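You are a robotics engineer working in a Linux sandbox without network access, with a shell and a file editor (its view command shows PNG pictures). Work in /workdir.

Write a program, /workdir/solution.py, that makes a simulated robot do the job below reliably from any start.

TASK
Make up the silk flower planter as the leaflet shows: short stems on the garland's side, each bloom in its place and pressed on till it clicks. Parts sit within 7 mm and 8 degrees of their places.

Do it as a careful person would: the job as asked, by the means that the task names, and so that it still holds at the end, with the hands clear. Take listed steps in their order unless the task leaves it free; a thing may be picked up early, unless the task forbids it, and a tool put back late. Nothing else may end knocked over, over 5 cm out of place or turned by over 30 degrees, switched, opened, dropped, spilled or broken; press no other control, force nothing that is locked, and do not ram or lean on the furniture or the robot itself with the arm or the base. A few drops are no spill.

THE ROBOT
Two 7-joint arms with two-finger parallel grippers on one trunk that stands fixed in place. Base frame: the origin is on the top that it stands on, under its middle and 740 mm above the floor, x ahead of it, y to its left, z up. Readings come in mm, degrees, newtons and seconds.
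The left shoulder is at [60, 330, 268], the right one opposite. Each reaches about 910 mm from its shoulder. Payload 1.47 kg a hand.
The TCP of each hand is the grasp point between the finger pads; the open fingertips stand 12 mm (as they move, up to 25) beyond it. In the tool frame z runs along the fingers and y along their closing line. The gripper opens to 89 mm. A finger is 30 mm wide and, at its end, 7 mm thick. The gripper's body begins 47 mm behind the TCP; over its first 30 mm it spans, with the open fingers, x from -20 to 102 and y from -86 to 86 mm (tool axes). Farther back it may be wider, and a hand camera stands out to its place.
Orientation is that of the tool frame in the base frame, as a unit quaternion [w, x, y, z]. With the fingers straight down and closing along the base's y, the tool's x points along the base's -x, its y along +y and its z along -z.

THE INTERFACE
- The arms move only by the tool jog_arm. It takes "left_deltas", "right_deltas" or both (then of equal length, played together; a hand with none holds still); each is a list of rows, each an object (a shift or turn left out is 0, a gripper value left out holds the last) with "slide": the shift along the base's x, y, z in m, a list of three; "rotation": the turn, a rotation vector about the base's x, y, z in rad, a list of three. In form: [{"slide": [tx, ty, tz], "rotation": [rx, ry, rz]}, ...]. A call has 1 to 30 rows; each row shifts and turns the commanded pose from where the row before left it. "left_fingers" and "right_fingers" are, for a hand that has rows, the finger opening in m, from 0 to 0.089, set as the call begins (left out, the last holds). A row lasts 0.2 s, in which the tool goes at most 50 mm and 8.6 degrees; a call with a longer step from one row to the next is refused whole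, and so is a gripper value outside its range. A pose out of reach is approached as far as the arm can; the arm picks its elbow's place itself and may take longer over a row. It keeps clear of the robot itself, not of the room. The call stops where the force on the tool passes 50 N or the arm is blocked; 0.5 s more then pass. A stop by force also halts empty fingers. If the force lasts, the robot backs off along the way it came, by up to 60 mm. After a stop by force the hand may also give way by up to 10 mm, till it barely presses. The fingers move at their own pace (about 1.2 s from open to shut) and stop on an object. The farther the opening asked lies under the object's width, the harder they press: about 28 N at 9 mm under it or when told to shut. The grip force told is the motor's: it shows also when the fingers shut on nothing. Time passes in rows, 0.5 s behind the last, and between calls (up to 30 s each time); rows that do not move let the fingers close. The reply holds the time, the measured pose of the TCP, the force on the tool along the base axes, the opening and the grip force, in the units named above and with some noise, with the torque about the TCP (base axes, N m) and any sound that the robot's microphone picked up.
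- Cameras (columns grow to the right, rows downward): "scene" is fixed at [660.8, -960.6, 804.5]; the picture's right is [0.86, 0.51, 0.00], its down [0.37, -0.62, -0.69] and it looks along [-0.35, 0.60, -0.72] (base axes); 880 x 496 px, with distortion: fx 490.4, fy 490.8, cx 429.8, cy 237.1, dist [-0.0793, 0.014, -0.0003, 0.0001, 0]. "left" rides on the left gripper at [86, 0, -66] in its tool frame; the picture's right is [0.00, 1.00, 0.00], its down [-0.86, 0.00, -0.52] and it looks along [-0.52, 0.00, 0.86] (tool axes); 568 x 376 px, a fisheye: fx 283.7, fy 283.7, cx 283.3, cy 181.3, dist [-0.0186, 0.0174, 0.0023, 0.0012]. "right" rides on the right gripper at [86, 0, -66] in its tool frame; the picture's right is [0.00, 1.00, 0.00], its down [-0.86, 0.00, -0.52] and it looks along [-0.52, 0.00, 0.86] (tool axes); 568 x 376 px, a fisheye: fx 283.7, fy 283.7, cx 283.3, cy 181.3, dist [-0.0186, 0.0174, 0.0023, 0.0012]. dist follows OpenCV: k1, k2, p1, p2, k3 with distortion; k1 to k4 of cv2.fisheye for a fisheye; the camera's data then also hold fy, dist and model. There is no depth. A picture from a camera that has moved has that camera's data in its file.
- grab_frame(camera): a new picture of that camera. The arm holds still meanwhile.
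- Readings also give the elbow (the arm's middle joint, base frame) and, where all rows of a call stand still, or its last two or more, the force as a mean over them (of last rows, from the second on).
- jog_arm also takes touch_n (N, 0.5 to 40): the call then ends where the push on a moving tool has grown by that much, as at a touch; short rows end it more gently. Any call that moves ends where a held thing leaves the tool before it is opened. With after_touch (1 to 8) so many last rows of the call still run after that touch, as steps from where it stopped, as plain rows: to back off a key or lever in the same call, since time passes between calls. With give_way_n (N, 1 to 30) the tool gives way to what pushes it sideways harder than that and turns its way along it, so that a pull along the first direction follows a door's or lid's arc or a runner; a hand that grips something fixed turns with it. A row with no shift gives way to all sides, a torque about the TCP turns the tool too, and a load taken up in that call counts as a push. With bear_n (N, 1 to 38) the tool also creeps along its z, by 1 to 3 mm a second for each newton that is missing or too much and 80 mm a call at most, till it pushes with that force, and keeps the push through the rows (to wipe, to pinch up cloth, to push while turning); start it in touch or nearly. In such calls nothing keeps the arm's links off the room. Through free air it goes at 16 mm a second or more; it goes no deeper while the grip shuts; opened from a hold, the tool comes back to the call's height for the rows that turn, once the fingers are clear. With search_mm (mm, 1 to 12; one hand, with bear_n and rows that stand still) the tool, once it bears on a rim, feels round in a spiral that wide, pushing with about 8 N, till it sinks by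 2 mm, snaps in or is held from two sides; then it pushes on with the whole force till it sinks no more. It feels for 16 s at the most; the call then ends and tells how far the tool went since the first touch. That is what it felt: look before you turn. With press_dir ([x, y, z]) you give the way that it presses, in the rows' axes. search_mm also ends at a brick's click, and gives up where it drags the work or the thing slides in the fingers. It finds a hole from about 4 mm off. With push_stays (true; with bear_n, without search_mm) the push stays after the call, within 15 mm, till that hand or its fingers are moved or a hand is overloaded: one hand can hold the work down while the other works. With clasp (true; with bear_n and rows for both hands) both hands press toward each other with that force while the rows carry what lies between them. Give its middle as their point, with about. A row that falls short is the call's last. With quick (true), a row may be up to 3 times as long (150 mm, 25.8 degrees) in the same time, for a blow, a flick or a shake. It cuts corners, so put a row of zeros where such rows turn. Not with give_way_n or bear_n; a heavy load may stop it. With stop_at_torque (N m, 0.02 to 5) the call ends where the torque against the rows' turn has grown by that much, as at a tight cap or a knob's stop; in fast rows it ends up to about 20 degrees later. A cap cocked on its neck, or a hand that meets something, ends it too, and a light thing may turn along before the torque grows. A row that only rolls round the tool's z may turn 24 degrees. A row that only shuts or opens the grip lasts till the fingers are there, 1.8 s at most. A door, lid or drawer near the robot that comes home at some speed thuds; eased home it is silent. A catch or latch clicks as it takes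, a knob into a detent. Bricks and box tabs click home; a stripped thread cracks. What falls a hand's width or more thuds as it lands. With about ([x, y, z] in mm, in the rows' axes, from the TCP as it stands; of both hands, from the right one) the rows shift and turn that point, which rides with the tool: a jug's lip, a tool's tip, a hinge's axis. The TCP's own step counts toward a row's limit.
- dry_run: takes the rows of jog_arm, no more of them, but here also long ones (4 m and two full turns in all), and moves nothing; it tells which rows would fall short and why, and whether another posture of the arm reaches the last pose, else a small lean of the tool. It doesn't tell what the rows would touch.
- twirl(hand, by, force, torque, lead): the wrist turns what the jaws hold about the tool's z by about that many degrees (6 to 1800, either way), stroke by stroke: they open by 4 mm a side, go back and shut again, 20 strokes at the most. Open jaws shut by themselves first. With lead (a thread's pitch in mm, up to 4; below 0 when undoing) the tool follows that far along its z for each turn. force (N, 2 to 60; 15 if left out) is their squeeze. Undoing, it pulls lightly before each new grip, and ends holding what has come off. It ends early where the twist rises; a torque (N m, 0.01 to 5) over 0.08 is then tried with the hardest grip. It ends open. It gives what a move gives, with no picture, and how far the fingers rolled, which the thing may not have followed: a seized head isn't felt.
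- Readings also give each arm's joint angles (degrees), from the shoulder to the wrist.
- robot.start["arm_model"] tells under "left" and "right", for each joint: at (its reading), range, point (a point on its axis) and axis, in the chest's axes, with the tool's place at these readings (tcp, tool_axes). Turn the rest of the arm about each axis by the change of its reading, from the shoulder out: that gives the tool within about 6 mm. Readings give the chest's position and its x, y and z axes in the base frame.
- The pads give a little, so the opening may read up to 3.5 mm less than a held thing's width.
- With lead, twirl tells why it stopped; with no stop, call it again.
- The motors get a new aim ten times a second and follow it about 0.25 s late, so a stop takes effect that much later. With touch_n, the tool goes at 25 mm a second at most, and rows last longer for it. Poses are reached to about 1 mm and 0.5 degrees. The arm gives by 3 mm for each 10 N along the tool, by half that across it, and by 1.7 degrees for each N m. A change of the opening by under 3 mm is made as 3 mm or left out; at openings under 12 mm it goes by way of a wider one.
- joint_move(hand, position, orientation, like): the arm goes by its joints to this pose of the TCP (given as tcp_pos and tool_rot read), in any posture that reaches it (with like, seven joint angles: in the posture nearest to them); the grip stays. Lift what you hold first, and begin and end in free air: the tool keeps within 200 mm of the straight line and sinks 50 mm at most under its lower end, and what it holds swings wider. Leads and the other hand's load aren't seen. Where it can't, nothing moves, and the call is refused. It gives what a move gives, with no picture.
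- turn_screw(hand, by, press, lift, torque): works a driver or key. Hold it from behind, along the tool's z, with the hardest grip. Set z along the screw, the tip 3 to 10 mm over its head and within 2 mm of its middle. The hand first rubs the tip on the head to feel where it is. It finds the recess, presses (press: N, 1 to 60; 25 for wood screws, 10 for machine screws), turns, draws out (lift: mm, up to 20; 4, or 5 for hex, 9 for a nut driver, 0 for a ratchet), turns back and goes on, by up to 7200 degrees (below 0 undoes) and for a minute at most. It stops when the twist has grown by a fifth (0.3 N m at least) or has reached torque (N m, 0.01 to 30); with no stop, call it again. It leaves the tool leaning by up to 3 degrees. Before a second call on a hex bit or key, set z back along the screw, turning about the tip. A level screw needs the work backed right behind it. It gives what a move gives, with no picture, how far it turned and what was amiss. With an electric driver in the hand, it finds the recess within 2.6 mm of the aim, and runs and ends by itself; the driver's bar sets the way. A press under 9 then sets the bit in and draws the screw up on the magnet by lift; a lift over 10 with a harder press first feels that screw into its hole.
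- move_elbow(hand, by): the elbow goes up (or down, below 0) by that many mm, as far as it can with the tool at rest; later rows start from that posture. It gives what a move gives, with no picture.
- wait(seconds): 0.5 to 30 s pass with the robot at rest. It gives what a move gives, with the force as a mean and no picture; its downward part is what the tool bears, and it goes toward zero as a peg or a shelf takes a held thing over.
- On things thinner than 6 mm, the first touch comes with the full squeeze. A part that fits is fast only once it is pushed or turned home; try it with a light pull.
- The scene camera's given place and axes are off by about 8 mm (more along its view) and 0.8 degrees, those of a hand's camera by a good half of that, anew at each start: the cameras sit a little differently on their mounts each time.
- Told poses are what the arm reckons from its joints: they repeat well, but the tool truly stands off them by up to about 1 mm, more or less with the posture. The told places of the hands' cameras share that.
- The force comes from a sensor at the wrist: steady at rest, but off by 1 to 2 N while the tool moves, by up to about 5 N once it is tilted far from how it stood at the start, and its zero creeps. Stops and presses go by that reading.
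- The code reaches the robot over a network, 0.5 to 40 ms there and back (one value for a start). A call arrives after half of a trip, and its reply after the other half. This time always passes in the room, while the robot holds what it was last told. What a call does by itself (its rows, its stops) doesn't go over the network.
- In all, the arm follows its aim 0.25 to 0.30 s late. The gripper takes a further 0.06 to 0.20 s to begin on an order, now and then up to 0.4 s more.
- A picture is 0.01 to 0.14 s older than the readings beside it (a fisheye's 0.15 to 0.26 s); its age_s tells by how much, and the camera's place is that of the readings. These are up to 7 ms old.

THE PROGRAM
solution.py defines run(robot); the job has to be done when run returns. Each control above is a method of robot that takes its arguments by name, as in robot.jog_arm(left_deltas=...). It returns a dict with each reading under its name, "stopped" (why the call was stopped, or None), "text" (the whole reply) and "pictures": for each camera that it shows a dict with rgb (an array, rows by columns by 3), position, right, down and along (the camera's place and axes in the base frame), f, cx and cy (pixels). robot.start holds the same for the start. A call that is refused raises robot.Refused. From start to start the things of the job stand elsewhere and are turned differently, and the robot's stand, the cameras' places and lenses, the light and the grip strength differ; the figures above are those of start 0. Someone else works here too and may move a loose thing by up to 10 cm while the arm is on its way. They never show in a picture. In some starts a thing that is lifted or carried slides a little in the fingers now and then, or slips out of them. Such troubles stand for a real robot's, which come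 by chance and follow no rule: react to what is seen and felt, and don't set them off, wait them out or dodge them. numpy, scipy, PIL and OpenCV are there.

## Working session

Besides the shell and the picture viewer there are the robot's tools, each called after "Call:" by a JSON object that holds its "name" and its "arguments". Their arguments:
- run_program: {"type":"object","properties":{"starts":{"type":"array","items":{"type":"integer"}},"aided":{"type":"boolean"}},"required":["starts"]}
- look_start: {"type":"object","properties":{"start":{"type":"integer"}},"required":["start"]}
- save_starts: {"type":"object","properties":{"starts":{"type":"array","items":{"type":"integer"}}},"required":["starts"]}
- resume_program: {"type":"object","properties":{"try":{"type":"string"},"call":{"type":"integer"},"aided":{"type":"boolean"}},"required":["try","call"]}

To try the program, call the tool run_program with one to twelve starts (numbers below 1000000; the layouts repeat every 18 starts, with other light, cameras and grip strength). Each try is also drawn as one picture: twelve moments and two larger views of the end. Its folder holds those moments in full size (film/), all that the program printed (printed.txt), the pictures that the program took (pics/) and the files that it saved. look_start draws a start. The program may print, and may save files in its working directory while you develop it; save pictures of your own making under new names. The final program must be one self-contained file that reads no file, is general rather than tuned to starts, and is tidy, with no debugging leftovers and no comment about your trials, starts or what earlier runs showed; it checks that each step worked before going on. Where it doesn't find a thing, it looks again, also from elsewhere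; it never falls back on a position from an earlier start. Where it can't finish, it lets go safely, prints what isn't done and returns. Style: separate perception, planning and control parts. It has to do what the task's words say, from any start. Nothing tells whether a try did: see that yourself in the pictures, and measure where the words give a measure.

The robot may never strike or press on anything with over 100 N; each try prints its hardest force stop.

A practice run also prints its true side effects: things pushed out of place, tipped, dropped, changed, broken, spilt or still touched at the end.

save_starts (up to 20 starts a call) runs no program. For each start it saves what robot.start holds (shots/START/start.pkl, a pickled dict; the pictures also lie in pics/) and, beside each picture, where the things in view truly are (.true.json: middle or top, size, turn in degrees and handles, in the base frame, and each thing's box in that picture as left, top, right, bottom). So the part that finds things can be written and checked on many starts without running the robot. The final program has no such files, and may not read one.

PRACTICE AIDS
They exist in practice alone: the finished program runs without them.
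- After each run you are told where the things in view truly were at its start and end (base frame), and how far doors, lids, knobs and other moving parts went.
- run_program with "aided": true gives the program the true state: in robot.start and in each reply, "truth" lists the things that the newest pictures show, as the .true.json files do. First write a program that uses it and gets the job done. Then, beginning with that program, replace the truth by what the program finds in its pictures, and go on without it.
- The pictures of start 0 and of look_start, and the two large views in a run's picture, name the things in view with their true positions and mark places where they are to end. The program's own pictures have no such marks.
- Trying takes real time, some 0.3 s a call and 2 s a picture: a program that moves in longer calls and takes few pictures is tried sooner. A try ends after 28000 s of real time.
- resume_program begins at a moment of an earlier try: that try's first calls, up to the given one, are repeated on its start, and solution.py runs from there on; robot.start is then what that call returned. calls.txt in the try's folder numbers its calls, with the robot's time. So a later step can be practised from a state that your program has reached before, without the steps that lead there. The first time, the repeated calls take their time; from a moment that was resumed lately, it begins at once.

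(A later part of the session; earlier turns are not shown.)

```bash
cd /workdir && cat src/k_kin.py src/l_body.py src/m_world.py src/n_route.py src/o_look.py
```

```text
# ======================================================================================
# Planning
# ======================================================================================

class Kinematics:
    """One arm's joints. All methods work on many postures at once (rows of seven degrees)."""

    def __init__(self, model, chest):
        self.low, self.high = np.array(model["range"], float).T
        frame = Pose(chest)
        self.points, self.axes = [], []
        for point, axis, at in zip(model["point"], model["axis"], model["at"]):
            self.points.append(frame.out(point))
            self.axes.append(frame.R @ unit(axis))
            frame = frame * Pose().turned(turn(axis, -at), np.array(point))
        self.points, self.axes = np.array(self.points), np.array(self.axes)
        tool_axes = Rotation.from_matrix(np.array(model["tool_axes"]).T).as_matrix()
        self.tool = frame * Pose(model["tcp"], tool_axes)
        self.shoulder = self.points[0]
        self._cross = np.array([np.cross(np.eye(3), a) for a in self.axes])

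    def links(self, q):
        """Turn and shift of the foot and the seven links from the posture with all joints at 0."""
        q = np.radians(np.atleast_2d(q))
        R = np.empty((len(q), 8, 3, 3))
        t = np.zeros((len(q), 8, 3))
        R[:, 0] = np.eye(3)
        sin, versine = np.sin(q)[..., None, None], 1 - np.cos(q)[..., None, None]
        joint = np.eye(3) + sin * self._cross + versine * (self._cross @ self._cross)
        for i in range(7):
            R[:, i + 1] = R[:, i] @ joint[:, i]
            t[:, i + 1] = t[:, i] + (R[:, i] - R[:, i + 1]) @ self.points[i]
        return R, t

    def tool_poses(self, R, t):
        return t[:, 7] + R[:, 7] @ self.tool.p, R[:, 7] @ self.tool.R

    def pose(self, q):
        p, R = self.tool_poses(*self.links(q))
        return Pose(p[0], R[0])

    def room(self, q):
        """Degrees to the nearest end of a joint's range."""
        return np.minimum(q - self.low, self.high - q).min(-1)

    def solve(self, p, R, seeds, steps=30, centring=0.0):
        """Postures near the seeds that put the tool at places p with axes R, and which of them do."""
        q = np.array(seeds, float)
        lever = 250.0
        middle, half = (self.low + self.high) / 2, (self.high - self.low) / 2
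        for step in range(steps + 1):
            link_R, link_t = self.links(q)
            tool_p, tool_R = self.tool_poses(link_R, link_t)
            spin = Rotation.from_matrix(R @ tool_R.transpose(0, 2, 1)).as_rotvec()
            error = np.concatenate([(p - tool_p) / lever, spin], 1)
            size = norm(error)
            if step == steps or (not centring and size.max() < 2e-4):
                break
            axes = np.einsum("nkij,kj->nki", link_R[:, :7], self.axes)
            points = np.einsum("nkij,kj->nki", link_R[:, :7], self.points) + link_t[:, :7]
            Jt = np.concatenate([np.cross(axes, tool_p[:, None] - points) / lever, axes], 2)
            J = Jt.transpose(0, 2, 1)
            pull = -centring * ((q - middle) / half) ** 3 * (step < steps - 6)
            damping = (1e-5 + 0.05 * np.minimum(size, 1) ** 2)[:, None, None] * np.eye(6)
            wanted = error[..., None] - J @ pull[..., None]
            move = (Jt @ np.linalg.solve(J @ Jt + damping, wanted))[..., 0] + pull
            move *= np.minimum(1, 0.6 / np.maximum(np.abs(move).max(1, keepdims=True), 1e-9))
            q = np.clip(q + np.degrees(move), self.low, self.high)
        return q, size < 2e-3


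def mirrored(spheres, signs):
    return np.vstack([spheres, spheres * [*signs, 1]])


# The right arm's foot and first six links, from the shoulder, with all joints at 0. The left is its mirror image.
LINK_SPHERES = [
    beads((0, 0, -250, 52), (0, 0, -130, 50)),
    beads((0, 0, -90, 50), (0, 0, 0, 52)),
    beads((0, 82, 0, 54), (0, 78, 85, 48), (0, 0, 110, 50), (0, 0, 170, 47)),
    beads((0, 0, 205, 47), (52, 0, 293, 52)),
    beads((52, -82, 293, 52), (-20, -75, 355, 46), (-25, 0, 385, 46), (-25, 0, 440, 44)),
    beads((-25, 0, 470, 43), (-25, -50, 530, 38), (-25, -58, 635, 42)),
    beads((-25, 12, 635, 44), (-101, 0, 630, 44), (-101, 0, 700, 41)),
]
BACK_OF_HAND = np.vstack([
    beads((0, 0, -175, 40), (0, 0, -150, 39)),
    mirrored(beads((0, 16, -125, 37), (2, 22, -95, 31), (4, 28, -70, 26)), (1, -1, 1)),
    beads((4, -40, -59, 13), (4, 40, -59, 13), spacing=1.6),
    mirrored(beads((-10, -40, -56, 11), (-10, 40, -56, 11), spacing=1.3) - [4, 0, 0, 0], (-1, 1, 1)) + [4, 0, 0, 0],
    mirrored(beads((-45, 7, -110, 17), (-45, 7, -92, 17), spacing=1.2), (1, -1, 1)),
    beads((42, 0, -118, 9), (76, 0, -94, 9), spacing=1.6),
    [(91, 0, -81, 20), (0, -44, -166, 12), (0, 44, -166, 12)],
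])
FINGER_HALF_WIDTH = 15.5


def fingertip(opening):
    """How far the fingertips stand beyond the TCP."""
    return np.sqrt(55.0 ** 2 - (opening / 2 - 9) ** 2) - 30


def hand_spheres(opening):
    """The gripper at this opening as spheres in the tool frame."""
    y, tip = opening / 2, fingertip(opening)
    pad = [(x, y + 3.3, tip - z, 3.5) for x in np.linspace(-12.3, 12.3, 5) for z in np.linspace(3.3, 36, 6)]
    crank = np.interp(opening, (0, 44, 89), (44, 62, 78)), np.interp(opening, (0, 8, 44, 89), (-43, -45, -51, -70))
    finger = np.vstack([
        pad,
        [(x, y + thick, tip - 0.3, 0.3) for x in (0.3 - FINGER_HALF_WIDTH, FINGER_HALF_WIDTH - 0.3) for thick in (0.3, 6.2)],
        beads((0, y + 6, tip - 15, 8), (0, y + 6, tip - 36, 8), spacing=1.3),
        mirrored(beads((7, y + 11, tip - 45, 8), (7, 20, -75, 8), spacing=2.0)[:3], (-1, 1, 1)),
        beads((0, y + 19, tip - 53, 8), (0, *crank, 8), (0, 46, crank[1] - 14, 8), spacing=9),
        [(0, (y + 19 + crank[0]) / 2, (tip - 53 + crank[1]) / 2, 8)],
    ])
    return np.vstack([BACK_OF_HAND, mirrored(finger, (1, -1, 1))])


class Unexplored:
    """All that might stand on the table before it has been looked at. Nothing tall stands at the arms' feet."""

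    def __init__(self, table, feet):
        self.table, self.feet = table, level(feet)
        self.bounds = np.array([-2000, -2000, 0]), np.array([2000, 2000, 275])

    def distance(self, points):
        top = np.interp(cdist(level(points), self.feet).min(1), (170, 260), (150, 275))
        return np.where(self.table.holds(points, -40), points[:, 2] - top, FAR)


TABLE_TOP = Box(Pose(), (-2000, -2000, -300), (2000, 2000, 0))
CAMERA_POLE = [Turned((-12, 0, 0), UP, [(0, 52), (105, 52), (150, 30), (640, 30), (650, 100), (950, 100)]),
               Box(Pose(), (-115, -28, 85), (48, 28, 115))]
POLE_SPHERES = np.vstack([beads((-12, 0, 10, 62), (-12, 0, 100, 58)), beads((-12, 0, 140, 36), (-12, 0, 650, 36)),
                          beads((-100, 0, 100, 32), (25, 0, 100, 32))])


def carried(spheres, R, t):
    """Centres of these spheres for each of many turns and shifts."""
    return spheres[:, :3] @ R.transpose(0, 2, 1) + t[:, None]


class Arm(Kinematics):
    """An arm's joints together with its shape."""

    def __init__(self, hand, model, chest):
        super().__init__(model, chest)
        side = 1 if hand == "right" else -1
        self.hand, self.refused = hand, []
        self.shape = [spheres * [1, side, 1, 1] + [*self.shoulder, 0] for spheres in LINK_SPHERES]
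        self.link_of = np.concatenate([[k] * len(spheres) for k, spheres in enumerate(self.shape)])
        self.link_radii = np.concatenate([spheres[:, 3] for spheres in self.shape])
        self.flange = np.array([[*(level(self.shoulder) + 45 * heading(yaw)), 28] for yaw in range(0, 360, 30)])

    def link_centres(self, R, t):
        return np.concatenate([carried(spheres, R[:, k], t[:, k]) for k, spheres in enumerate(self.shape)], 1)

    def solids(self, q, tool_spheres):
        """The arm at rest as an obstacle."""
        centres = self.link_centres(*self.links(q))[0]
        links = np.column_stack([centres, self.link_radii])
        tool = np.column_stack([self.pose(q).out(tool_spheres[:, :3]), tool_spheres[:, 3]])
        return [Balls(links[self.link_of < 2]), Balls(links[(self.link_of >= 2) & (self.link_of < 5)]),
                Balls(links[self.link_of >= 5]), Balls(tool)]


class Space:
    """Where one arm may go, with its gripper and load as given, among the solids of the room and the robot."""
    LINK_GAP, ROBOT_GAP, SELF_GAP, JOINT_GAP = 22.0, 22.0, 6.0, 7.0

    def __init__(self, arm, tool_spheres, room, robot):
        self.arm, self.tool_spheres, self.room, self.robot = arm, tool_spheres, room, robot

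    def among(self, room):
        return Space(self.arm, self.tool_spheres, room, self.robot)

    def tool_gap(self, p, R):
        """The gap between the room and the gripper with its load, for many poses."""
        return clearance(self.room, carried(self.tool_spheres, R, p), self.tool_spheres[:, 3]).min(1)

    def arm_slack(self, q):
        """What is left of the safety gaps that concern the links and the robot itself."""
        arm = self.arm
        R, t = arm.links(q)
        p, tool_R = arm.tool_poses(R, t)
        links, radii = arm.link_centres(R, t), arm.link_radii
        moving = arm.link_of >= 2
        bulky = self.tool_spheres[(self.tool_spheres[:, 3] > 7.5)][::2]
        tool = carried(bulky, tool_R, p)
        slack = [clearance(self.room, links[:, moving], radii[moving]).min(1) - self.LINK_GAP,
                 clearance(self.robot, links[:, moving], radii[moving]).min(1) - self.ROBOT_GAP,
                 clearance(self.robot, tool, bulky[:, 3]).min(1) - self.ROBOT_GAP + 10,
                 3 * (arm.room(q) - self.JOINT_GAP), 3 * (q[:, 1] + 65)]
        slack += [3 * (effort(q, posture) - 10) for posture in arm.refused]
        for near, far, far_radii, gap in (
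                (arm.link_of <= 3, tool, bulky[:, 3], self.ROBOT_GAP),
                (arm.link_of == 4, tool, bulky[:, 3], self.SELF_GAP),
                (arm.link_of == 5, tool[:, bulky[:, 2] > -140], bulky[bulky[:, 2] > -140, 3], self.SELF_GAP),
                (arm.link_of <= 2, links[:, arm.link_of >= 5], radii[arm.link_of >= 5], self.SELF_GAP + 8),
                (arm.link_of <= 1, links[:, arm.link_of == 4], radii[arm.link_of == 4], self.SELF_GAP + 8)):
            a = links[:, near]
            square = (a * a).sum(-1)[:, :, None] + (far * far).sum(-1)[:, None] - 2 * a @ far.transpose(0, 2, 1)
            slack.append((np.sqrt(np.maximum(square, 0)) - radii[near, None] - far_radii).min((1, 2)) - gap)
        return np.min(slack, 0)

    def slack(self, q, gap):
        """Above 0 where the postures are free, with this gap round the gripper."""
        q = np.atleast_2d(q)
        return np.minimum(self.arm_slack(q), self.tool_gap(*self.arm.tool_poses(*self.arm.links(q))) - gap)


JOINT_WEIGHT = np.array([1.0, 1.0, 0.8, 0.8, 0.55, 0.55, 0.3])
TRAVEL_GAP = 22.0


def effort(a, b):
    return norm((a - b) * JOINT_WEIGHT)


def strain(q):
    """How far postures are from an easy one: elbow up, joints well inside their ranges and out of line."""
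    q = np.atleast_2d(q)
    return (0.5 * np.abs(q[:, 2]) + 0.25 * np.abs(q[:, 4]) + np.maximum(np.abs(q[:, 1]) - 65, 0)
            + 1.5 * np.maximum(np.abs(q[:, [0, 2, 4, 6]]) - 145, 0).sum(1)
            + 2.0 * np.maximum(45 - q[:, 3], 0) + 1.5 * np.maximum(25 - np.abs(q[:, 5]), 0)
            + 1.5 * np.maximum(q[:, 5] - 150, 0) + 1.5 * np.maximum(-65 - q[:, 5], 0))


def seed_postures(arm, p, count):
    """Rough postures from which to solve for each of the places p; count for each."""
    p = np.repeat(p, count, 0)
    way = np.degrees(np.arctan2(*(p - arm.shoulder)[:, [1, 0]].T)) * arm.axes[0][2]
    seeds = RANDOM.normal([0, 0, 0, 110, 0, 70, 0], [30, 25, 35, 20, 60, 45, 100], (len(p), 7))
    seeds[:, 0] += way
    return np.clip(seeds, arm.low + 10, arm.high - 10)


def postures(space, poses, count=10, near=None):
    """Free postures for the poses, as (index of the pose, joints, slack)."""
    p, R = np.array([pose.p for pose in poses]), np.array([pose.R for pose in poses])
    seeds = seed_postures(space.arm, p, count)
    if near is not None:
        seeds[::count] = near
    index = np.repeat(np.arange(len(poses)), count)
    q, solved = space.arm.solve(p[index], R[index], seeds, steps=24, centring=0.25)
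    index, q = index[solved], q[solved]
    slack = space.arm_slack(q) if len(q) else np.zeros(0)
    return index[slack > 0], q[slack > 0], slack[slack > 0]


def follow(space, q, poses):
    """The postures that straight moves through the poses lead to from q, or None where they are not free."""
    here, path = space.arm.pose(q), [q]
    for pose in poses:
        distance, angle = here.gap(pose)
        for share in np.linspace(0, 1, int(max(distance / 30, angle / 10)) + 2)[1:]:
            step = here.toward(pose, share)
            q, solved = space.arm.solve(step.p, step.R, path[-1][None], steps=8)
            if not solved[0] or np.abs(q[0] - path[-1]).max() > 28:
                return None
            path.append(q[0])
        here = pose
    path = np.array(path)
    return path if space.arm_slack(path).min() > min(-4, space.arm_slack(path[:1])[0] - 2) else None


def route(space, start, goal):
    """Postures to pass, each in a straight line of the joints, from start to goal; None if none is found."""
    ends = np.array([start, goal])
    lack = np.maximum(1.0 - space.slack(ends, TRAVEL_GAP), 0)
    if lack.max() > TRAVEL_GAP + 6:
        return None

    def free(a, b):
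        """The share of the way from a to b that is free. Near the ends, the gaps may be as small as there."""
        q = np.linspace(a, b, int(effort(a, b) / 1.2) + 2)
        pardon = np.max([lack[k] * np.clip(1.15 - effort(q, ends[k]) / 25, 0, 1) for k in (0, 1)], 0)
        for first in range(0, len(q), 24):
            hits = np.flatnonzero(space.slack(q[first:first + 24], TRAVEL_GAP) + pardon[first:first + 24] < 0)
            if len(hits):
                return max(first + hits[0] - 2, 0) / (len(q) - 1)
        return 1.0

    if free(start, goal) == 1:
        return [goal]
    trees = [[(start, None)], [(goal, None)]]
    for tree in trees:
        pose = space.arm.pose(tree[0][0])
        for rise in (60, 130, 220):
            q, solved = space.arm.solve(pose.p + rise * UP, pose.R, tree[-1][0][None])
            if solved[0] and free(tree[-1][0], q[0]) == 1:
                tree.append((q[0], tree[-1]))

    def grow(tree, target):
        parent = min(tree, key=lambda node: effort(node[0], target))
        share = free(parent[0], target)
        if share == 1 or share * effort(parent[0], target) > 4:
            tree.append((parent[0] + share * (target - parent[0]), parent))
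            return tree[-1], share == 1
        return None, False

    def trail(node):
        return [] if node is None else trail(node[1]) + [node[0]]

    for attempt in range(400):
        side = attempt % 2
        if attempt < 2:
            node = trees[side][-1]
        else:
            blend = start + RANDOM.random() * (goal - start)
            spread = min(20 + attempt / 3, 70) / JOINT_WEIGHT ** 0.7
            node, _ = grow(trees[side], np.clip(RANDOM.normal(blend, spread), space.arm.low, space.arm.high))
        if node is None:
            continue
        other, joined = grow(trees[1 - side], node[0])
        if joined:
            a, b = (node, other) if side == 0 else (other, node)
            return shortened(trail(a) + trail(b)[::-1][1:], free)[1:]
    return None


def shortened(path, free):
    for _ in range(2):
        kept = [path[0]]
        at = 0
        while at < len(path) - 1:
            at = next((k for k in range(len(path) - 1, at + 1, -1) if free(path[at], path[k]) == 1), at + 1)
            kept.append(path[at])
        for k in range(1, len(kept) - 1):
            for share in (0.6, 0.3):
                nearer = kept[k] + share * ((kept[k - 1] + kept[k + 1]) / 2 - kept[k])
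                if free(kept[k - 1], nearer) == 1 and free(nearer, kept[k + 1]) == 1:
                    kept[k] = nearer
                    break
        path = kept
    return path


HAND_EYE = Pose((86, 0, -66), axes_from((-0.517, 0, 0.856), (0, 1, 0)))


def looking(target, distance, slant, yaw, aim=(0.0, 0.0)):
    """The tool pose whose camera looks at the target toward this yaw, slanted from straight down.

    The target then shows so many degrees to the right of the picture's middle, and so many away from the fingers."""
    along = heading(yaw) * np.sin(np.radians(slant)) - UP * np.cos(np.radians(slant))
    sight = Pose(target - distance * along, axes_from(along, heading(yaw + 90)))
    return sight * Pose(R=turn((1, 0, 0), aim[1]) @ turn((0, 1, 0), aim[0])).inverse() * HAND_EYE.inverse()


def viewpoints(target, distance, slant, yaw, side, taken=()):
    """Tool poses for a close picture from one side (-1, 0 or 1) of a yaw, and what each costs.

    They keep away from the places of cameras already taken."""
    poses, costs = [], []
    for swing, steeper, farther in itertools.product((0, -15, 15, -35, 35, -60, 60, -100, 100, 180), (0, 14, -12, 30), (0, 45, 100)):
        pose = looking(target, distance + farther, slant - steeper, yaw + 32 * side + swing, (-12 * side, 9))
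        apart = min((angle_between((pose * HAND_EYE).p - target, eye - target) for eye in taken), default=90)
        if slant - steeper >= 0 and apart > 14:
            poses.append(pose)
            costs.append(0.7 * abs(swing) + abs(steeper) + 0.35 * farther + 4 * max(28 - apart, 0))
    return poses, costs


def best_posture(space, here, poses, costs=None, gap=TRAVEL_GAP):
    """The easiest free posture for one of the poses, as (index, joints); None if there is none."""
    costs = np.zeros(len(poses)) if costs is None else np.asarray(costs, float)
    gaps = space.tool_gap(np.array([pose.p for pose in poses]), np.array([pose.R for pose in poses]))
    free = [k for k in np.argsort(costs, kind="stable") if gaps[k] > gap]
    for first in range(0, len(free), 24):
        batch = np.array(free[first:first + 24])
        index, q, slack = postures(space, [poses[k] for k in batch], max(8, 96 // len(batch)), here)
        if len(q):
            best = np.argmin(costs[batch[index]] + strain(q) + 0.3 * effort(q, here) - np.minimum(slack, 15))
            return batch[index[best]], q[best]
    return None


def parking(space, here, work):
    """A posture close by in which the arm is drawn back from the work, a solid."""
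    q = RANDOM.uniform([here[0] - 130, -50, 0, 50, 0, 25, here[6]], [here[0] + 130, 10, 0, 130, 0, 100, here[6]], (400, 7))
    q = q[space.slack(q, TRAVEL_GAP) > 15]
    R, t = space.arm.links(q)
    p, tool_R = space.arm.tool_poses(R, t)
    centres = np.concatenate([space.arm.link_centres(R, t), carried(space.tool_spheres[::12], tool_R, p)], 1)
    intrusion = np.maximum(150 - work.distance(centres), 0).mean(1)
    ranked = q[np.argsort(intrusion + 0.15 * effort(q, here) + 0.3 * strain(q))]
    if not len(ranked):
        raise Trouble(f"the {space.arm.hand} arm finds no place to wait")
    direct = (goal for goal in ranked[:60] if space.slack(np.linspace(here, goal, 40)[8:], TRAVEL_GAP).min() > 0)
    return next(direct, ranked[0])


def spots_to_survey(view, table, shoulders):
    """The spots within the arms' reach at which the fixed camera does not show bare table."""
    spots = table.points(35.0).reshape(-1, 3)
    reach = cdist(spots, level(shoulders)).min(1)
    spots = spots[(reach < 800) & (reach > 70) & (spots[:, 0] > -40) & (table.wall().distance(spots) > 70)]
    bare = cv2.erode((view.classes == TABLE).astype(np.uint8), np.ones((21, 21)))
    return spots[view.read(bare, view.pixels(spots)) == 0]


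class Coverage:
    """Which spots have been seen steeply from how many places, and where a camera would add most."""

    def __init__(self, spots):
        self.spots, self.eyes, self.counts, self.wanted = spots, [], np.zeros(len(spots)), 4
        eyes = np.unique(np.round(level(spots) / 130), axis=0) * 130 + 425 * UP
        self.poses = [looking(eye, 0, 18, yaw) for eye in eyes for yaw in range(0, 360, 45)]

    def _seen(self, view, eye):
        return view.read(~view.hidden, view.pixels(self.spots, eye)) & (angle_between(eye.p - self.spots, UP) < 50)

    def add(self, view):
        self.counts += self._seen(view, view.pose)
        self.eyes.append(view.pose.p)

    def next_posture(self, space, here, sample):
        """The posture for the most useful next picture, if one is worth taking; the sample is any picture of that hand."""
        lack = np.maximum(self.wanted - self.counts, 0)
        eyes = [pose * HAND_EYE for pose in self.poses]
        gains = np.array([(cdist([eye.p], self.eyes).min() > 120) * lack[self._seen(sample, eye)].sum() for eye in eyes])
        useful = np.flatnonzero(gains > 18)
        found = len(useful) and best_posture(space, here, [self.poses[k] for k in useful], -200 * gains[useful] / gains.max())
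        return found[1] if found else None
```

```bash
cd /workdir && cat src/p_grasp.py src/r_rig.py
```

```text
@dataclass
class Hold:
    """A way to grip: the thing as it then lies in the tool frame, the opening to come with and the one to ask."""
    load: object
    opening: float
    squeeze: float
    cost: float

    def tool_poses(self, thing):
        own = self.load.frames()[0].inverse()
        return [frame * own for frame in thing.frames()]

    def reach_down(self):
        """How much of a stem stands out beyond the fingers, toward its foot."""
        return ((np.array([(x, 0, fingertip(7)) for x in (-FINGER_HALF_WIDTH, FINGER_HALF_WIDTH)]) - self.load.foot)
                @ self.load.axis).min()


def holder_holds():
    top = Pose((0, 0, fingertip(56) - 13), turn((0, 1, 0), 180))
    return [[Hold(Crate("holder", top * Pose((offset, 0, -SIZES["holder"][2]))), opening, 46, abs(offset) + 76 - opening)
             for opening in (76, 68)] for offset in (0, -25, 25)]


def stem_holds(kind, slants):
    """Stems are held in a corner of the pads, under the leaves or else over them. Above 0, the slant turns the foot
    toward the camera. The bite is how far the corner reaches past the stem."""
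    spans = {76: 0, 64: 8, 90: 12, 103: 25} if kind == "long" else {52: 0, 108: 70}
    families = []
    for top, slant in itertools.product(spans, slants):
        axis, inward = turn((0, 1, 0), slant) @ -UP, np.sign(slant) * turn((0, 1, 0), slant)[:, 0]
        corner = np.array([-FINGER_HALF_WIDTH * np.sign(inward[0] + 1e-9 * slant), 0, fingertip(7)])
        families.append([])
        for bite, opening in itertools.product((10, 8, 6, 4.5, 3.3), (26, 17)):
            along = top - min(bite * abs(axis[2] / axis[0]), 14) if abs(slant) <= 90 else top - 22
            cost = spans[top] + 10 * slants.index(slant) + 200 / bite - 20 + 1.5 * (26 - opening)
            families[-1].append(Hold(Part(kind, corner + bite * inward - along * axis, axis), opening, 0, cost))
    return families


def bloom_holds(kind):
    """Blooms are held by their waist near a corner of the pads, with the socket slanted toward the camera."""
    families = []
    for slant in (30, 37, 22, 44, 12):
        axis = turn((0, 1, 0), slant) @ -UP
        families.append([])
        for inset, opening in itertools.product((11, 7), (62, 53)):
            point = np.array([inset - FINGER_HALF_WIDTH, 0, fingertip(BLOOM_WIDTH) - inset])
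            cost = abs(slant - 30) + 3 * (11 - inset) + 1.5 * (62 - opening)
            families[-1].append(Hold(Part(kind, point - BLOOM_WAIST * axis, axis), opening, 35, cost))
    return families


def holds(kind, mounting):
    """Families of holds that turn the arm alike, the best first."""
    if kind == "holder":
        families = holder_holds()
    elif kind in BLOOMS:
        families = bloom_holds(kind)
    else:
        families = stem_holds(kind, (45, 55, 36, 65) if mounting else (90, -90, 70, -115, 45, -135))
    return sorted((sorted(family, key=lambda hold: hold.cost) for family in families), key=lambda family: family[0].cost)


@dataclass
class Visit:
    """Straight moves at a thing or its place. The open fingers go between goal and aside; the load goes between
    goal, above and aloft. The posture is that in which the arm begins them."""
    goal: Pose
    aside: Pose
    above: Pose
    aloft: Pose
    cost: float
    posture: np.ndarray = None

    def path(self, picking):
        return [self.aside, self.goal, self.above, self.aloft][::1 if picking else -1]


@dataclass
class Transfer:
    hand: str
    hold: Hold
    thing: object
    place: object
    pick: Visit
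    put: Visit
    mounting: bool

    @property
    def cost(self):
        return self.hold.cost + self.pick.cost + self.put.cost


HOVER = 65.0
LEAST_GAP, GOOD_GAP, TABLE_GAP = 2.0, 12.0, 1.2


def sweep(room, spheres, poses, shifts):
    """For straight ways that begin at the poses, the gap of each sphere at each step."""
    centres = carried(spheres, np.array([pose.R for pose in poses]), np.array([pose.p for pose in poses]))
    return clearance(room, centres + np.multiply.outer(np.linspace(0, 1, 6), shifts)[:, :, None], spheres[:, 3])


def tightness(gaps):
    """The cost of sweeps; infinite where they come too near."""
    least = gaps.min(0)
    return np.where(least.min(1) > LEAST_GAP, 1.5 * norm(np.maximum(GOOD_GAP - least, 0)), np.inf)


def ways_out(room, spheres, poses, ways):
    """For each pose, the shift along the best of its ways that leads into free air, and its cost."""
    shifts = HOVER * unit([np.broadcast_to(way, (len(poses), 3)) for way in ways])
    sweeps = [sweep(room, spheres, poses, shift) for shift in shifts]
    costs = np.array([tightness(gaps) + 2 * np.maximum(TRAVEL_GAP - gaps[-1].min(1), 0) + 2 * k for k, gaps in enumerate(sweeps)])
    return shifts[costs.argmin(0), np.arange(len(poses))], costs.min(0)


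def free_goals(room, spheres, goals):
    centres = carried(spheres, np.array([goal.R for goal in goals]), np.array([goal.p for goal in goals]))
    above = np.flatnonzero((centres[..., 2] - spheres[:, 3]).min(1) > TABLE_GAP)
    return [goals[k] for k, gap in zip(above, clearance(room, centres[above], spheres[:, 3]).min(1)) if gap > LEAST_GAP]


def visits(room, hold, thing, rise):
    """The visits at which the gripper stays clear of the room (less the table). The load is free so high above."""
    spheres = hand_spheres(hold.opening)
    goals = free_goals(room, spheres, hold.tool_poses(thing))
    if not goals:
        return []
    back, aboves = -np.array([goal.R[:, 2] for goal in goals]), [goal.shifted(rise * UP) for goal in goals]
    if thing.kind in STEM_LENGTH:
        ways = [level(back), level(back) + 0.2 * UP] if thing.lean < 45 else [UP, back + UP]
    else:
        ways = [UP] if thing.kind == "holder" else [back, thing.axis, level(back) + 0.3 * UP]
    asides, open_costs = ways_out(room, spheres, goals, ways)
    loaded = np.vstack([hand_spheres(hold.squeeze + 9), hold.load.spheres()])
    alofts, load_costs = ways_out(room, loaded, aboves, [UP, back + UP, level(back) + 0.3 * UP])
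    costs = open_costs + 0.5 * load_costs
    if thing.kind in STEM_LENGTH and thing.lean > 45:
        costs += 60 * np.abs([goal.R[2, 1] for goal in goals])
    return [Visit(goal, goal.shifted(aside), above, above.shifted(aloft), cost)
            for goal, aside, above, aloft, cost in zip(goals, asides, aboves, alofts, costs) if np.isfinite(cost)]


def best_visit(space, here, options, picking):
    """The visit that the arm can make most easily, with its posture; None if it can make none."""
    if not options:
        return None
    options = sorted(options, key=lambda visit: visit.cost)[::len(options) // 25 + 1]
    index, q, slack = postures(space, [visit.path(picking)[0] for visit in options], max(6, 72 // len(options)), here)
    costs = np.array([options[k].cost for k in index]) + 0.5 * strain(q) + 0.08 * effort(q, here) + np.maximum(15 - slack, 0)
    for k in np.argsort(costs)[:12]:
        if follow(space, q[k], options[index[k]].path(picking)[1:]) is not None:
            return replace(options[index[k]], cost=costs[k], posture=q[k])
    return None


def sunk(thing):
    """How far a thing has to rise to be out of the planter or a hole, or off a stem's pin."""
    if thing.kind == "holder":
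        return SIZES["planter"][2] - PLANTER_FLOOR if thing.seated else 15.0
    if thing.kind in STEM_LENGTH:
        tops = np.array([SIZES["block"][2], SIZES["holder"][2] + PLANTER_FLOOR]) - thing.foot[2]
        return tops[int(thing.foot[2] > 15)] if thing.lean < 45 else 20.0
    return PIN + 1


def drop_point(hold, place):
    """Where the load is let go: a stem goes as far down as the fingers allow, and sinks the rest."""
    if place.kind not in STEM_LENGTH:
        return place
    if place.lean < 45:
        return place.placed(Pose(max(HOLE_DEPTH + 3.5 - hold.reach_down(), 0) * UP))
    spheres = hand_spheres(hold.opening)
    lowest = max((pose.out(spheres[:, :3])[:, 2] - spheres[:, 3]).min() for pose in hold.tool_poses(place))
    return place.placed(Pose(max(2.5 - lowest, 0.5) * UP))


def put_visits(room, hold, place):
    drop = drop_point(hold, place)
    return visits(room, hold, drop, sunk(drop) + 14)


def plan_transfer(space, here, room, thing, place, mounting=True):
    """The best way for this arm to take the thing to the place; None if there is none."""
    best = None
    for family in holds(thing.kind, mounting):
        if best and family[0].cost > best.cost - 25:
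            break
        options = []
        for hold in family:
            if len(options) == 3:
                break
            picks = visits(room, hold, thing, sunk(thing) + 14)
            puts = put_visits(room, hold, place) if picks else []
            if puts:
                options.append((hold.cost + min(v.cost for v in picks) + min(v.cost for v in puts), hold, picks, puts))
        for _, hold, picks, puts in sorted(options, key=lambda option: option[0])[:2]:
            pick = best_visit(space, here, picks, picking=True)
            put = pick and best_visit(space, pick.posture, puts, picking=False)
            if put:
                plan = Transfer(space.arm.hand, hold, thing, place, pick, put, mounting)
                best = min(best or plan, plan, key=lambda plan: plan.cost)
                break
    return best


def covering(part, others):
    """The stems that lie across a part."""
    line = part.at(np.linspace(0, part.length, 40))
    above = []
    for stem in others:
        if stem is not part and stem.is_stem:
            points = stem.at(np.linspace(0, stem.length, 60))
            over = (cdist(level(line), level(points)) < (5 if part.is_stem else 18)) & (points[:, 2] > line[:, 2:] + 2)
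            above += [stem] * bool(over.any())
    return above


def resting_places(scene, thing, shoulder):
    """Places on bare table at which a thing could be set down, the handiest for an arm first."""
    spots = scene.table.points(45.0).reshape(-1, 3)
    spots = spots[scene.table.holds(spots, 110) & (np.abs(norm(spots - level(shoulder)) - 440) < 230) & (spots[:, 0] > 100)]
    room, options = scene.room([thing]) + scene.fixtures, []
    for spot in spots[clearance(room, spots + 15 * UP, 0.0) > 40]:
        outward = bearing(spot - shoulder)
        cost = 0.1 * abs(norm(spot - level(shoulder)) - 470) + 0.08 * norm(spot - thing.middle)
        if thing.kind in BLOOMS:
            options.append((cost, Part(thing.kind, spot, UP)))
        for yaw in range(-180, 180, 45) if thing.kind not in BLOOMS else []:
            if thing.kind == "holder":
                options.append((cost, Crate("holder", upright(spot, outward + yaw))))
            else:
                axis = unit(heading(outward + 180 + yaw) + 18 / (thing.length - 42) * UP)
                options.append((cost + 0.2 * max(abs(yaw) - 60, 0), Part(thing.kind, spot - level(axis) * thing.length / 2 + 3 * UP, axis)))
    places = []
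    for _, place in sorted(options, key=lambda option: option[0]):
        spheres = place.spheres()
        if clearance(room, spheres[:, :3], spheres[:, 3]).min() > 28 and all(norm(place.middle - seen.middle) > 40 for seen in places):
            bare, other = votes(shown(scene.views, level(spheres[:, :3]), scene.walls()), TABLE, PALE)
            if (bare > other).mean() > 0.9:
                places.append(place)
                if len(places) == 8:
                    break
    return places


class Planner:
    """Chooses the arm, the thing and the way. The stations map each hand, the likelier first, to its space and joints."""
    EASY, HARD = 85.0, 150.0

    def __init__(self, scene, stations):
        self.scene, self.stations = scene, stations

    def transfer(self, hand, thing, place, mounting, without=()):
        room = self.scene.room([thing, *without])
        space, here = self.stations[hand]
        if norm(thing.middle - space.arm.shoulder) > 950 or norm(place.middle - space.arm.shoulder) > 950:
            return None
        return plan_transfer(space.among(room + [TABLE_TOP]), here, room, thing, place, mounting)

    def direct(self, things, place, without=()):
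        """The best way to bring one of the things to the place. A change of arms counts against it."""
        best, least = None, np.inf
        for number, hand in enumerate(self.stations):
            for thing in things if least > self.EASY + 40 * number else []:
                plan = self.transfer(hand, thing, place, True, without)
                if plan and plan.cost + 35 * number < least:
                    best, least = plan, plan.cost + 35 * number
                if least < self.EASY:
                    break
        return best

    def aside(self, thing, place=None):
        """A way to set a thing down where it is free, and from where it can be brought to the place, if one is given."""
        shoulders = [space.arm.shoulder for space, _ in self.stations.values()]
        shoulder = min(shoulders, key=lambda p: norm(p - (place or thing).middle))
        for spot in resting_places(self.scene, thing, shoulder):
            plans = [plan for hand in self.stations if (plan := self.transfer(hand, thing, spot, False))]
            onward = plans and place and self.direct([spot], place, [thing])
            if plans and (not place or onward and onward.cost < self.HARD):
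                return min(plans, key=lambda plan: plan.cost)
        return None

    def next_move(self, kind, place):
        """A transfer to the place or else one that prepares it: of a part to a handier spot, or out of the way."""
        things = [thing for thing in self.scene.things() if thing.kind == kind and (thing in self.scene.loose or kind == "holder")]
        free = [thing for thing in things if kind == "holder" or not covering(thing, self.scene.loose)]
        plan = self.direct(free, place)
        if plan and plan.cost < self.HARD:
            return plan
        for thing in free:
            detour = self.aside(thing, place)
            if detour and (not plan or detour.pick.cost < plan.pick.cost - 15):
                return detour
        if plan:
            return plan
        for thing in things:
            neighbours = [part for part in self.scene.loose if part is not thing and norm(part.middle - thing.middle) < 190]
            for part in sorted(neighbours, key=lambda part: cdist(part.probes(), thing.probes()).min()):
                detour = not covering(part, self.scene.loose) and self.aside(part)
                if detour:
                    return detour
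        raise Trouble(f"no way is found to bring {name(place)} to its place")


# ======================================================================================
# Control
# ======================================================================================

WIDE_OPEN = 88.0


def other(hand):
    return HANDS[1 - HANDS.index(hand)]


class Rig:
    """The robot's readings, cameras and plain moves."""

    def __init__(self, robot):
        self.robot, self.state = robot, robot.start
        self.arms = {hand: Arm(hand, self.state["arm_model"][hand], self.state["chest position"]) for hand in HANDS}
        self.cameras = {name: Camera() for name in ("scene", *HANDS)}
        self.loads = dict.fromkeys(HANDS)

    def joints(self, hand):
        return np.array(self.state[hand + "_joint angles"], float)

    def pose(self, hand):
        return Pose(self.state[hand + "_tcp_pos"], Rotation.from_quat(np.roll(self.state[hand + "_tool_rot"], -1)).as_matrix())

    def opening(self, hand):
        return float(np.clip(self.state[hand + "_grip_width"], 0, 89))

    def heard(self, sound):
        return any(sound in line for line in self.state["text"].splitlines() if "heard" in line)

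    def tool_spheres(self, hand):
        load = self.loads[hand]
        return np.vstack([hand_spheres(self.opening(hand))] + ([load.spheres()] if load else []))

    def solids(self, hand):
        return self.arms[hand].solids(self.joints(hand), self.tool_spheres(hand))

    def space(self, hand, room, tool_spheres=None):
        tool_spheres = self.tool_spheres(hand) if tool_spheres is None else tool_spheres
        return Space(self.arms[hand], tool_spheres, room, CAMERA_POLE + self.solids(other(hand)))

    def rest(self, hand, seconds=0.5):
        """Let things settle; returns the mean force on the tool."""
        self.state = self.robot.wait(seconds=seconds)
        return np.array(self.state[hand + "_force"], float)

    def photo(self, camera):
        self.rest(HANDS[0])
        picture = self.robot.grab_frame(camera=camera)["pictures"][camera]
        spheres = [POLE_SPHERES]
        for hand in HANDS:
            *links, _ = self.solids(hand)
            gripper = hand_spheres(self.opening(hand))
            spheres += [np.column_stack([balls.centres, balls.radii + 6]) for balls in links]
            spheres += [np.column_stack([self.pose(hand).out(gripper[:, :3]), gripper[:, 3] + 1]), self.arms[hand].flange]
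        view = bare = View(picture, self.cameras[camera], np.vstack(spheres), self.pose(camera) if camera in HANDS else None)
        if self.loads.get(camera):
            view = bare.without(self.loads[camera].placed(bare.tool).spheres() + [0, 0, 0, 2])
        view.bare = bare
        return view

    def travel(self, space, goal):
        """Go by the joints to a posture, round whatever is in the way."""
        hand = space.arm.hand
        for _ in range(4):
            path = route(space, self.joints(hand), goal)
            if path is None:
                break
            if all(self._swing(space.arm, corner, corner is path[-1]) for corner in path):
                return
        raise Trouble(f"the {hand} arm finds no free way")

    def _swing(self, arm, goal, last):
        """One straight line of the joints. False where the arm refuses it or takes a posture of its own."""
        start = self.joints(arm.hand)
        stops = np.linspace(start, goal, int(effort(start, goal) / 55) + 2)[1:]
        for number, q in enumerate(stops, 1):
            pose = arm.pose(q)
            try:
                self.state = self.robot.joint_move(
                    hand=arm.hand, position=pose.p.tolist(), like=q.tolist(),
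                    orientation=np.roll(Rotation.from_matrix(pose.R).as_quat(), 1).tolist())
            except self.robot.Refused:
                arm.refused.append(q)
                return False
            if self.state["stopped"]:
                raise Trouble(f"the {arm.hand} arm was stopped on its way: {self.state['stopped']}")
            planned, taken = arm.link_centres(*arm.links([q, self.joints(arm.hand)]))[:, arm.link_of >= 3]
            if norm(planned - taken).max() > 60 and not (last and number == len(stops)):
                arm.refused.append(q)
                return False
        return True

    def jog(self, hand, rows, **options):
        self.state = self.robot.jog_arm(**{hand + "_deltas": rows}, **options)
        return self.state["stopped"]

    def feel(self, hand, goal, touch, creep=0.0):
        """Go in a straight line, slowly over the last mm, till something pushes back. Returns how far the goal still is."""
        start = self.pose(hand)
        distance, angle = start.gap(goal)
        slow = np.linspace(min(creep, distance), 0, int(min(creep, distance) / 1.5) + 2 if creep else 1)
        brisk = np.linspace(distance, slow[0], int(max((distance - slow[0]) / 20, angle / 6)) + 2)
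        shares = -np.diff(np.concatenate([brisk, slow[1:]])) / max(distance, 1e-6)
        turns = np.where(np.arange(len(shares)) < len(brisk) - 1, 1 / (len(brisk) - 1), 0)
        spin = Rotation.from_matrix(goal.R @ start.R.T).as_rotvec()
        rows = [{"slide": (share * (goal.p - start.p) / 1000).tolist(), "rotation": (part * spin).tolist()}
                for share, part in zip(shares, turns)]
        stopped = self.jog(hand, rows, touch_n=touch)
        if stopped and "as was asked" not in stopped:
            raise Trouble(f"the {hand} arm was stopped: {stopped}")
        return (goal.p - self.pose(hand).p) @ unit(goal.p - start.p)

    def glide(self, hand, goal, touch=8.0):
        """Go in a straight line through what should be free air."""
        self.feel(hand, goal, touch)
        distance, angle = self.pose(hand).gap(goal)
        if distance > 4 or angle > 3:
            raise Trouble(f"the {hand} hand came to a stop {distance:.0f} mm from its aim")

    def shift(self, hand, by):
        """A plain short move, which may press on something."""
        stopped = self.jog(hand, [{"slide": (np.asarray(by) / 1000).tolist()}])
        if stopped:
            raise Trouble(f"the {hand} arm was stopped: {stopped}")

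    def fingers(self, hand, opening):
        self.jog(hand, [{"slide": [0, 0, 0]}], **{hand + "_fingers": opening / 1000})
        return self.opening(hand)
```

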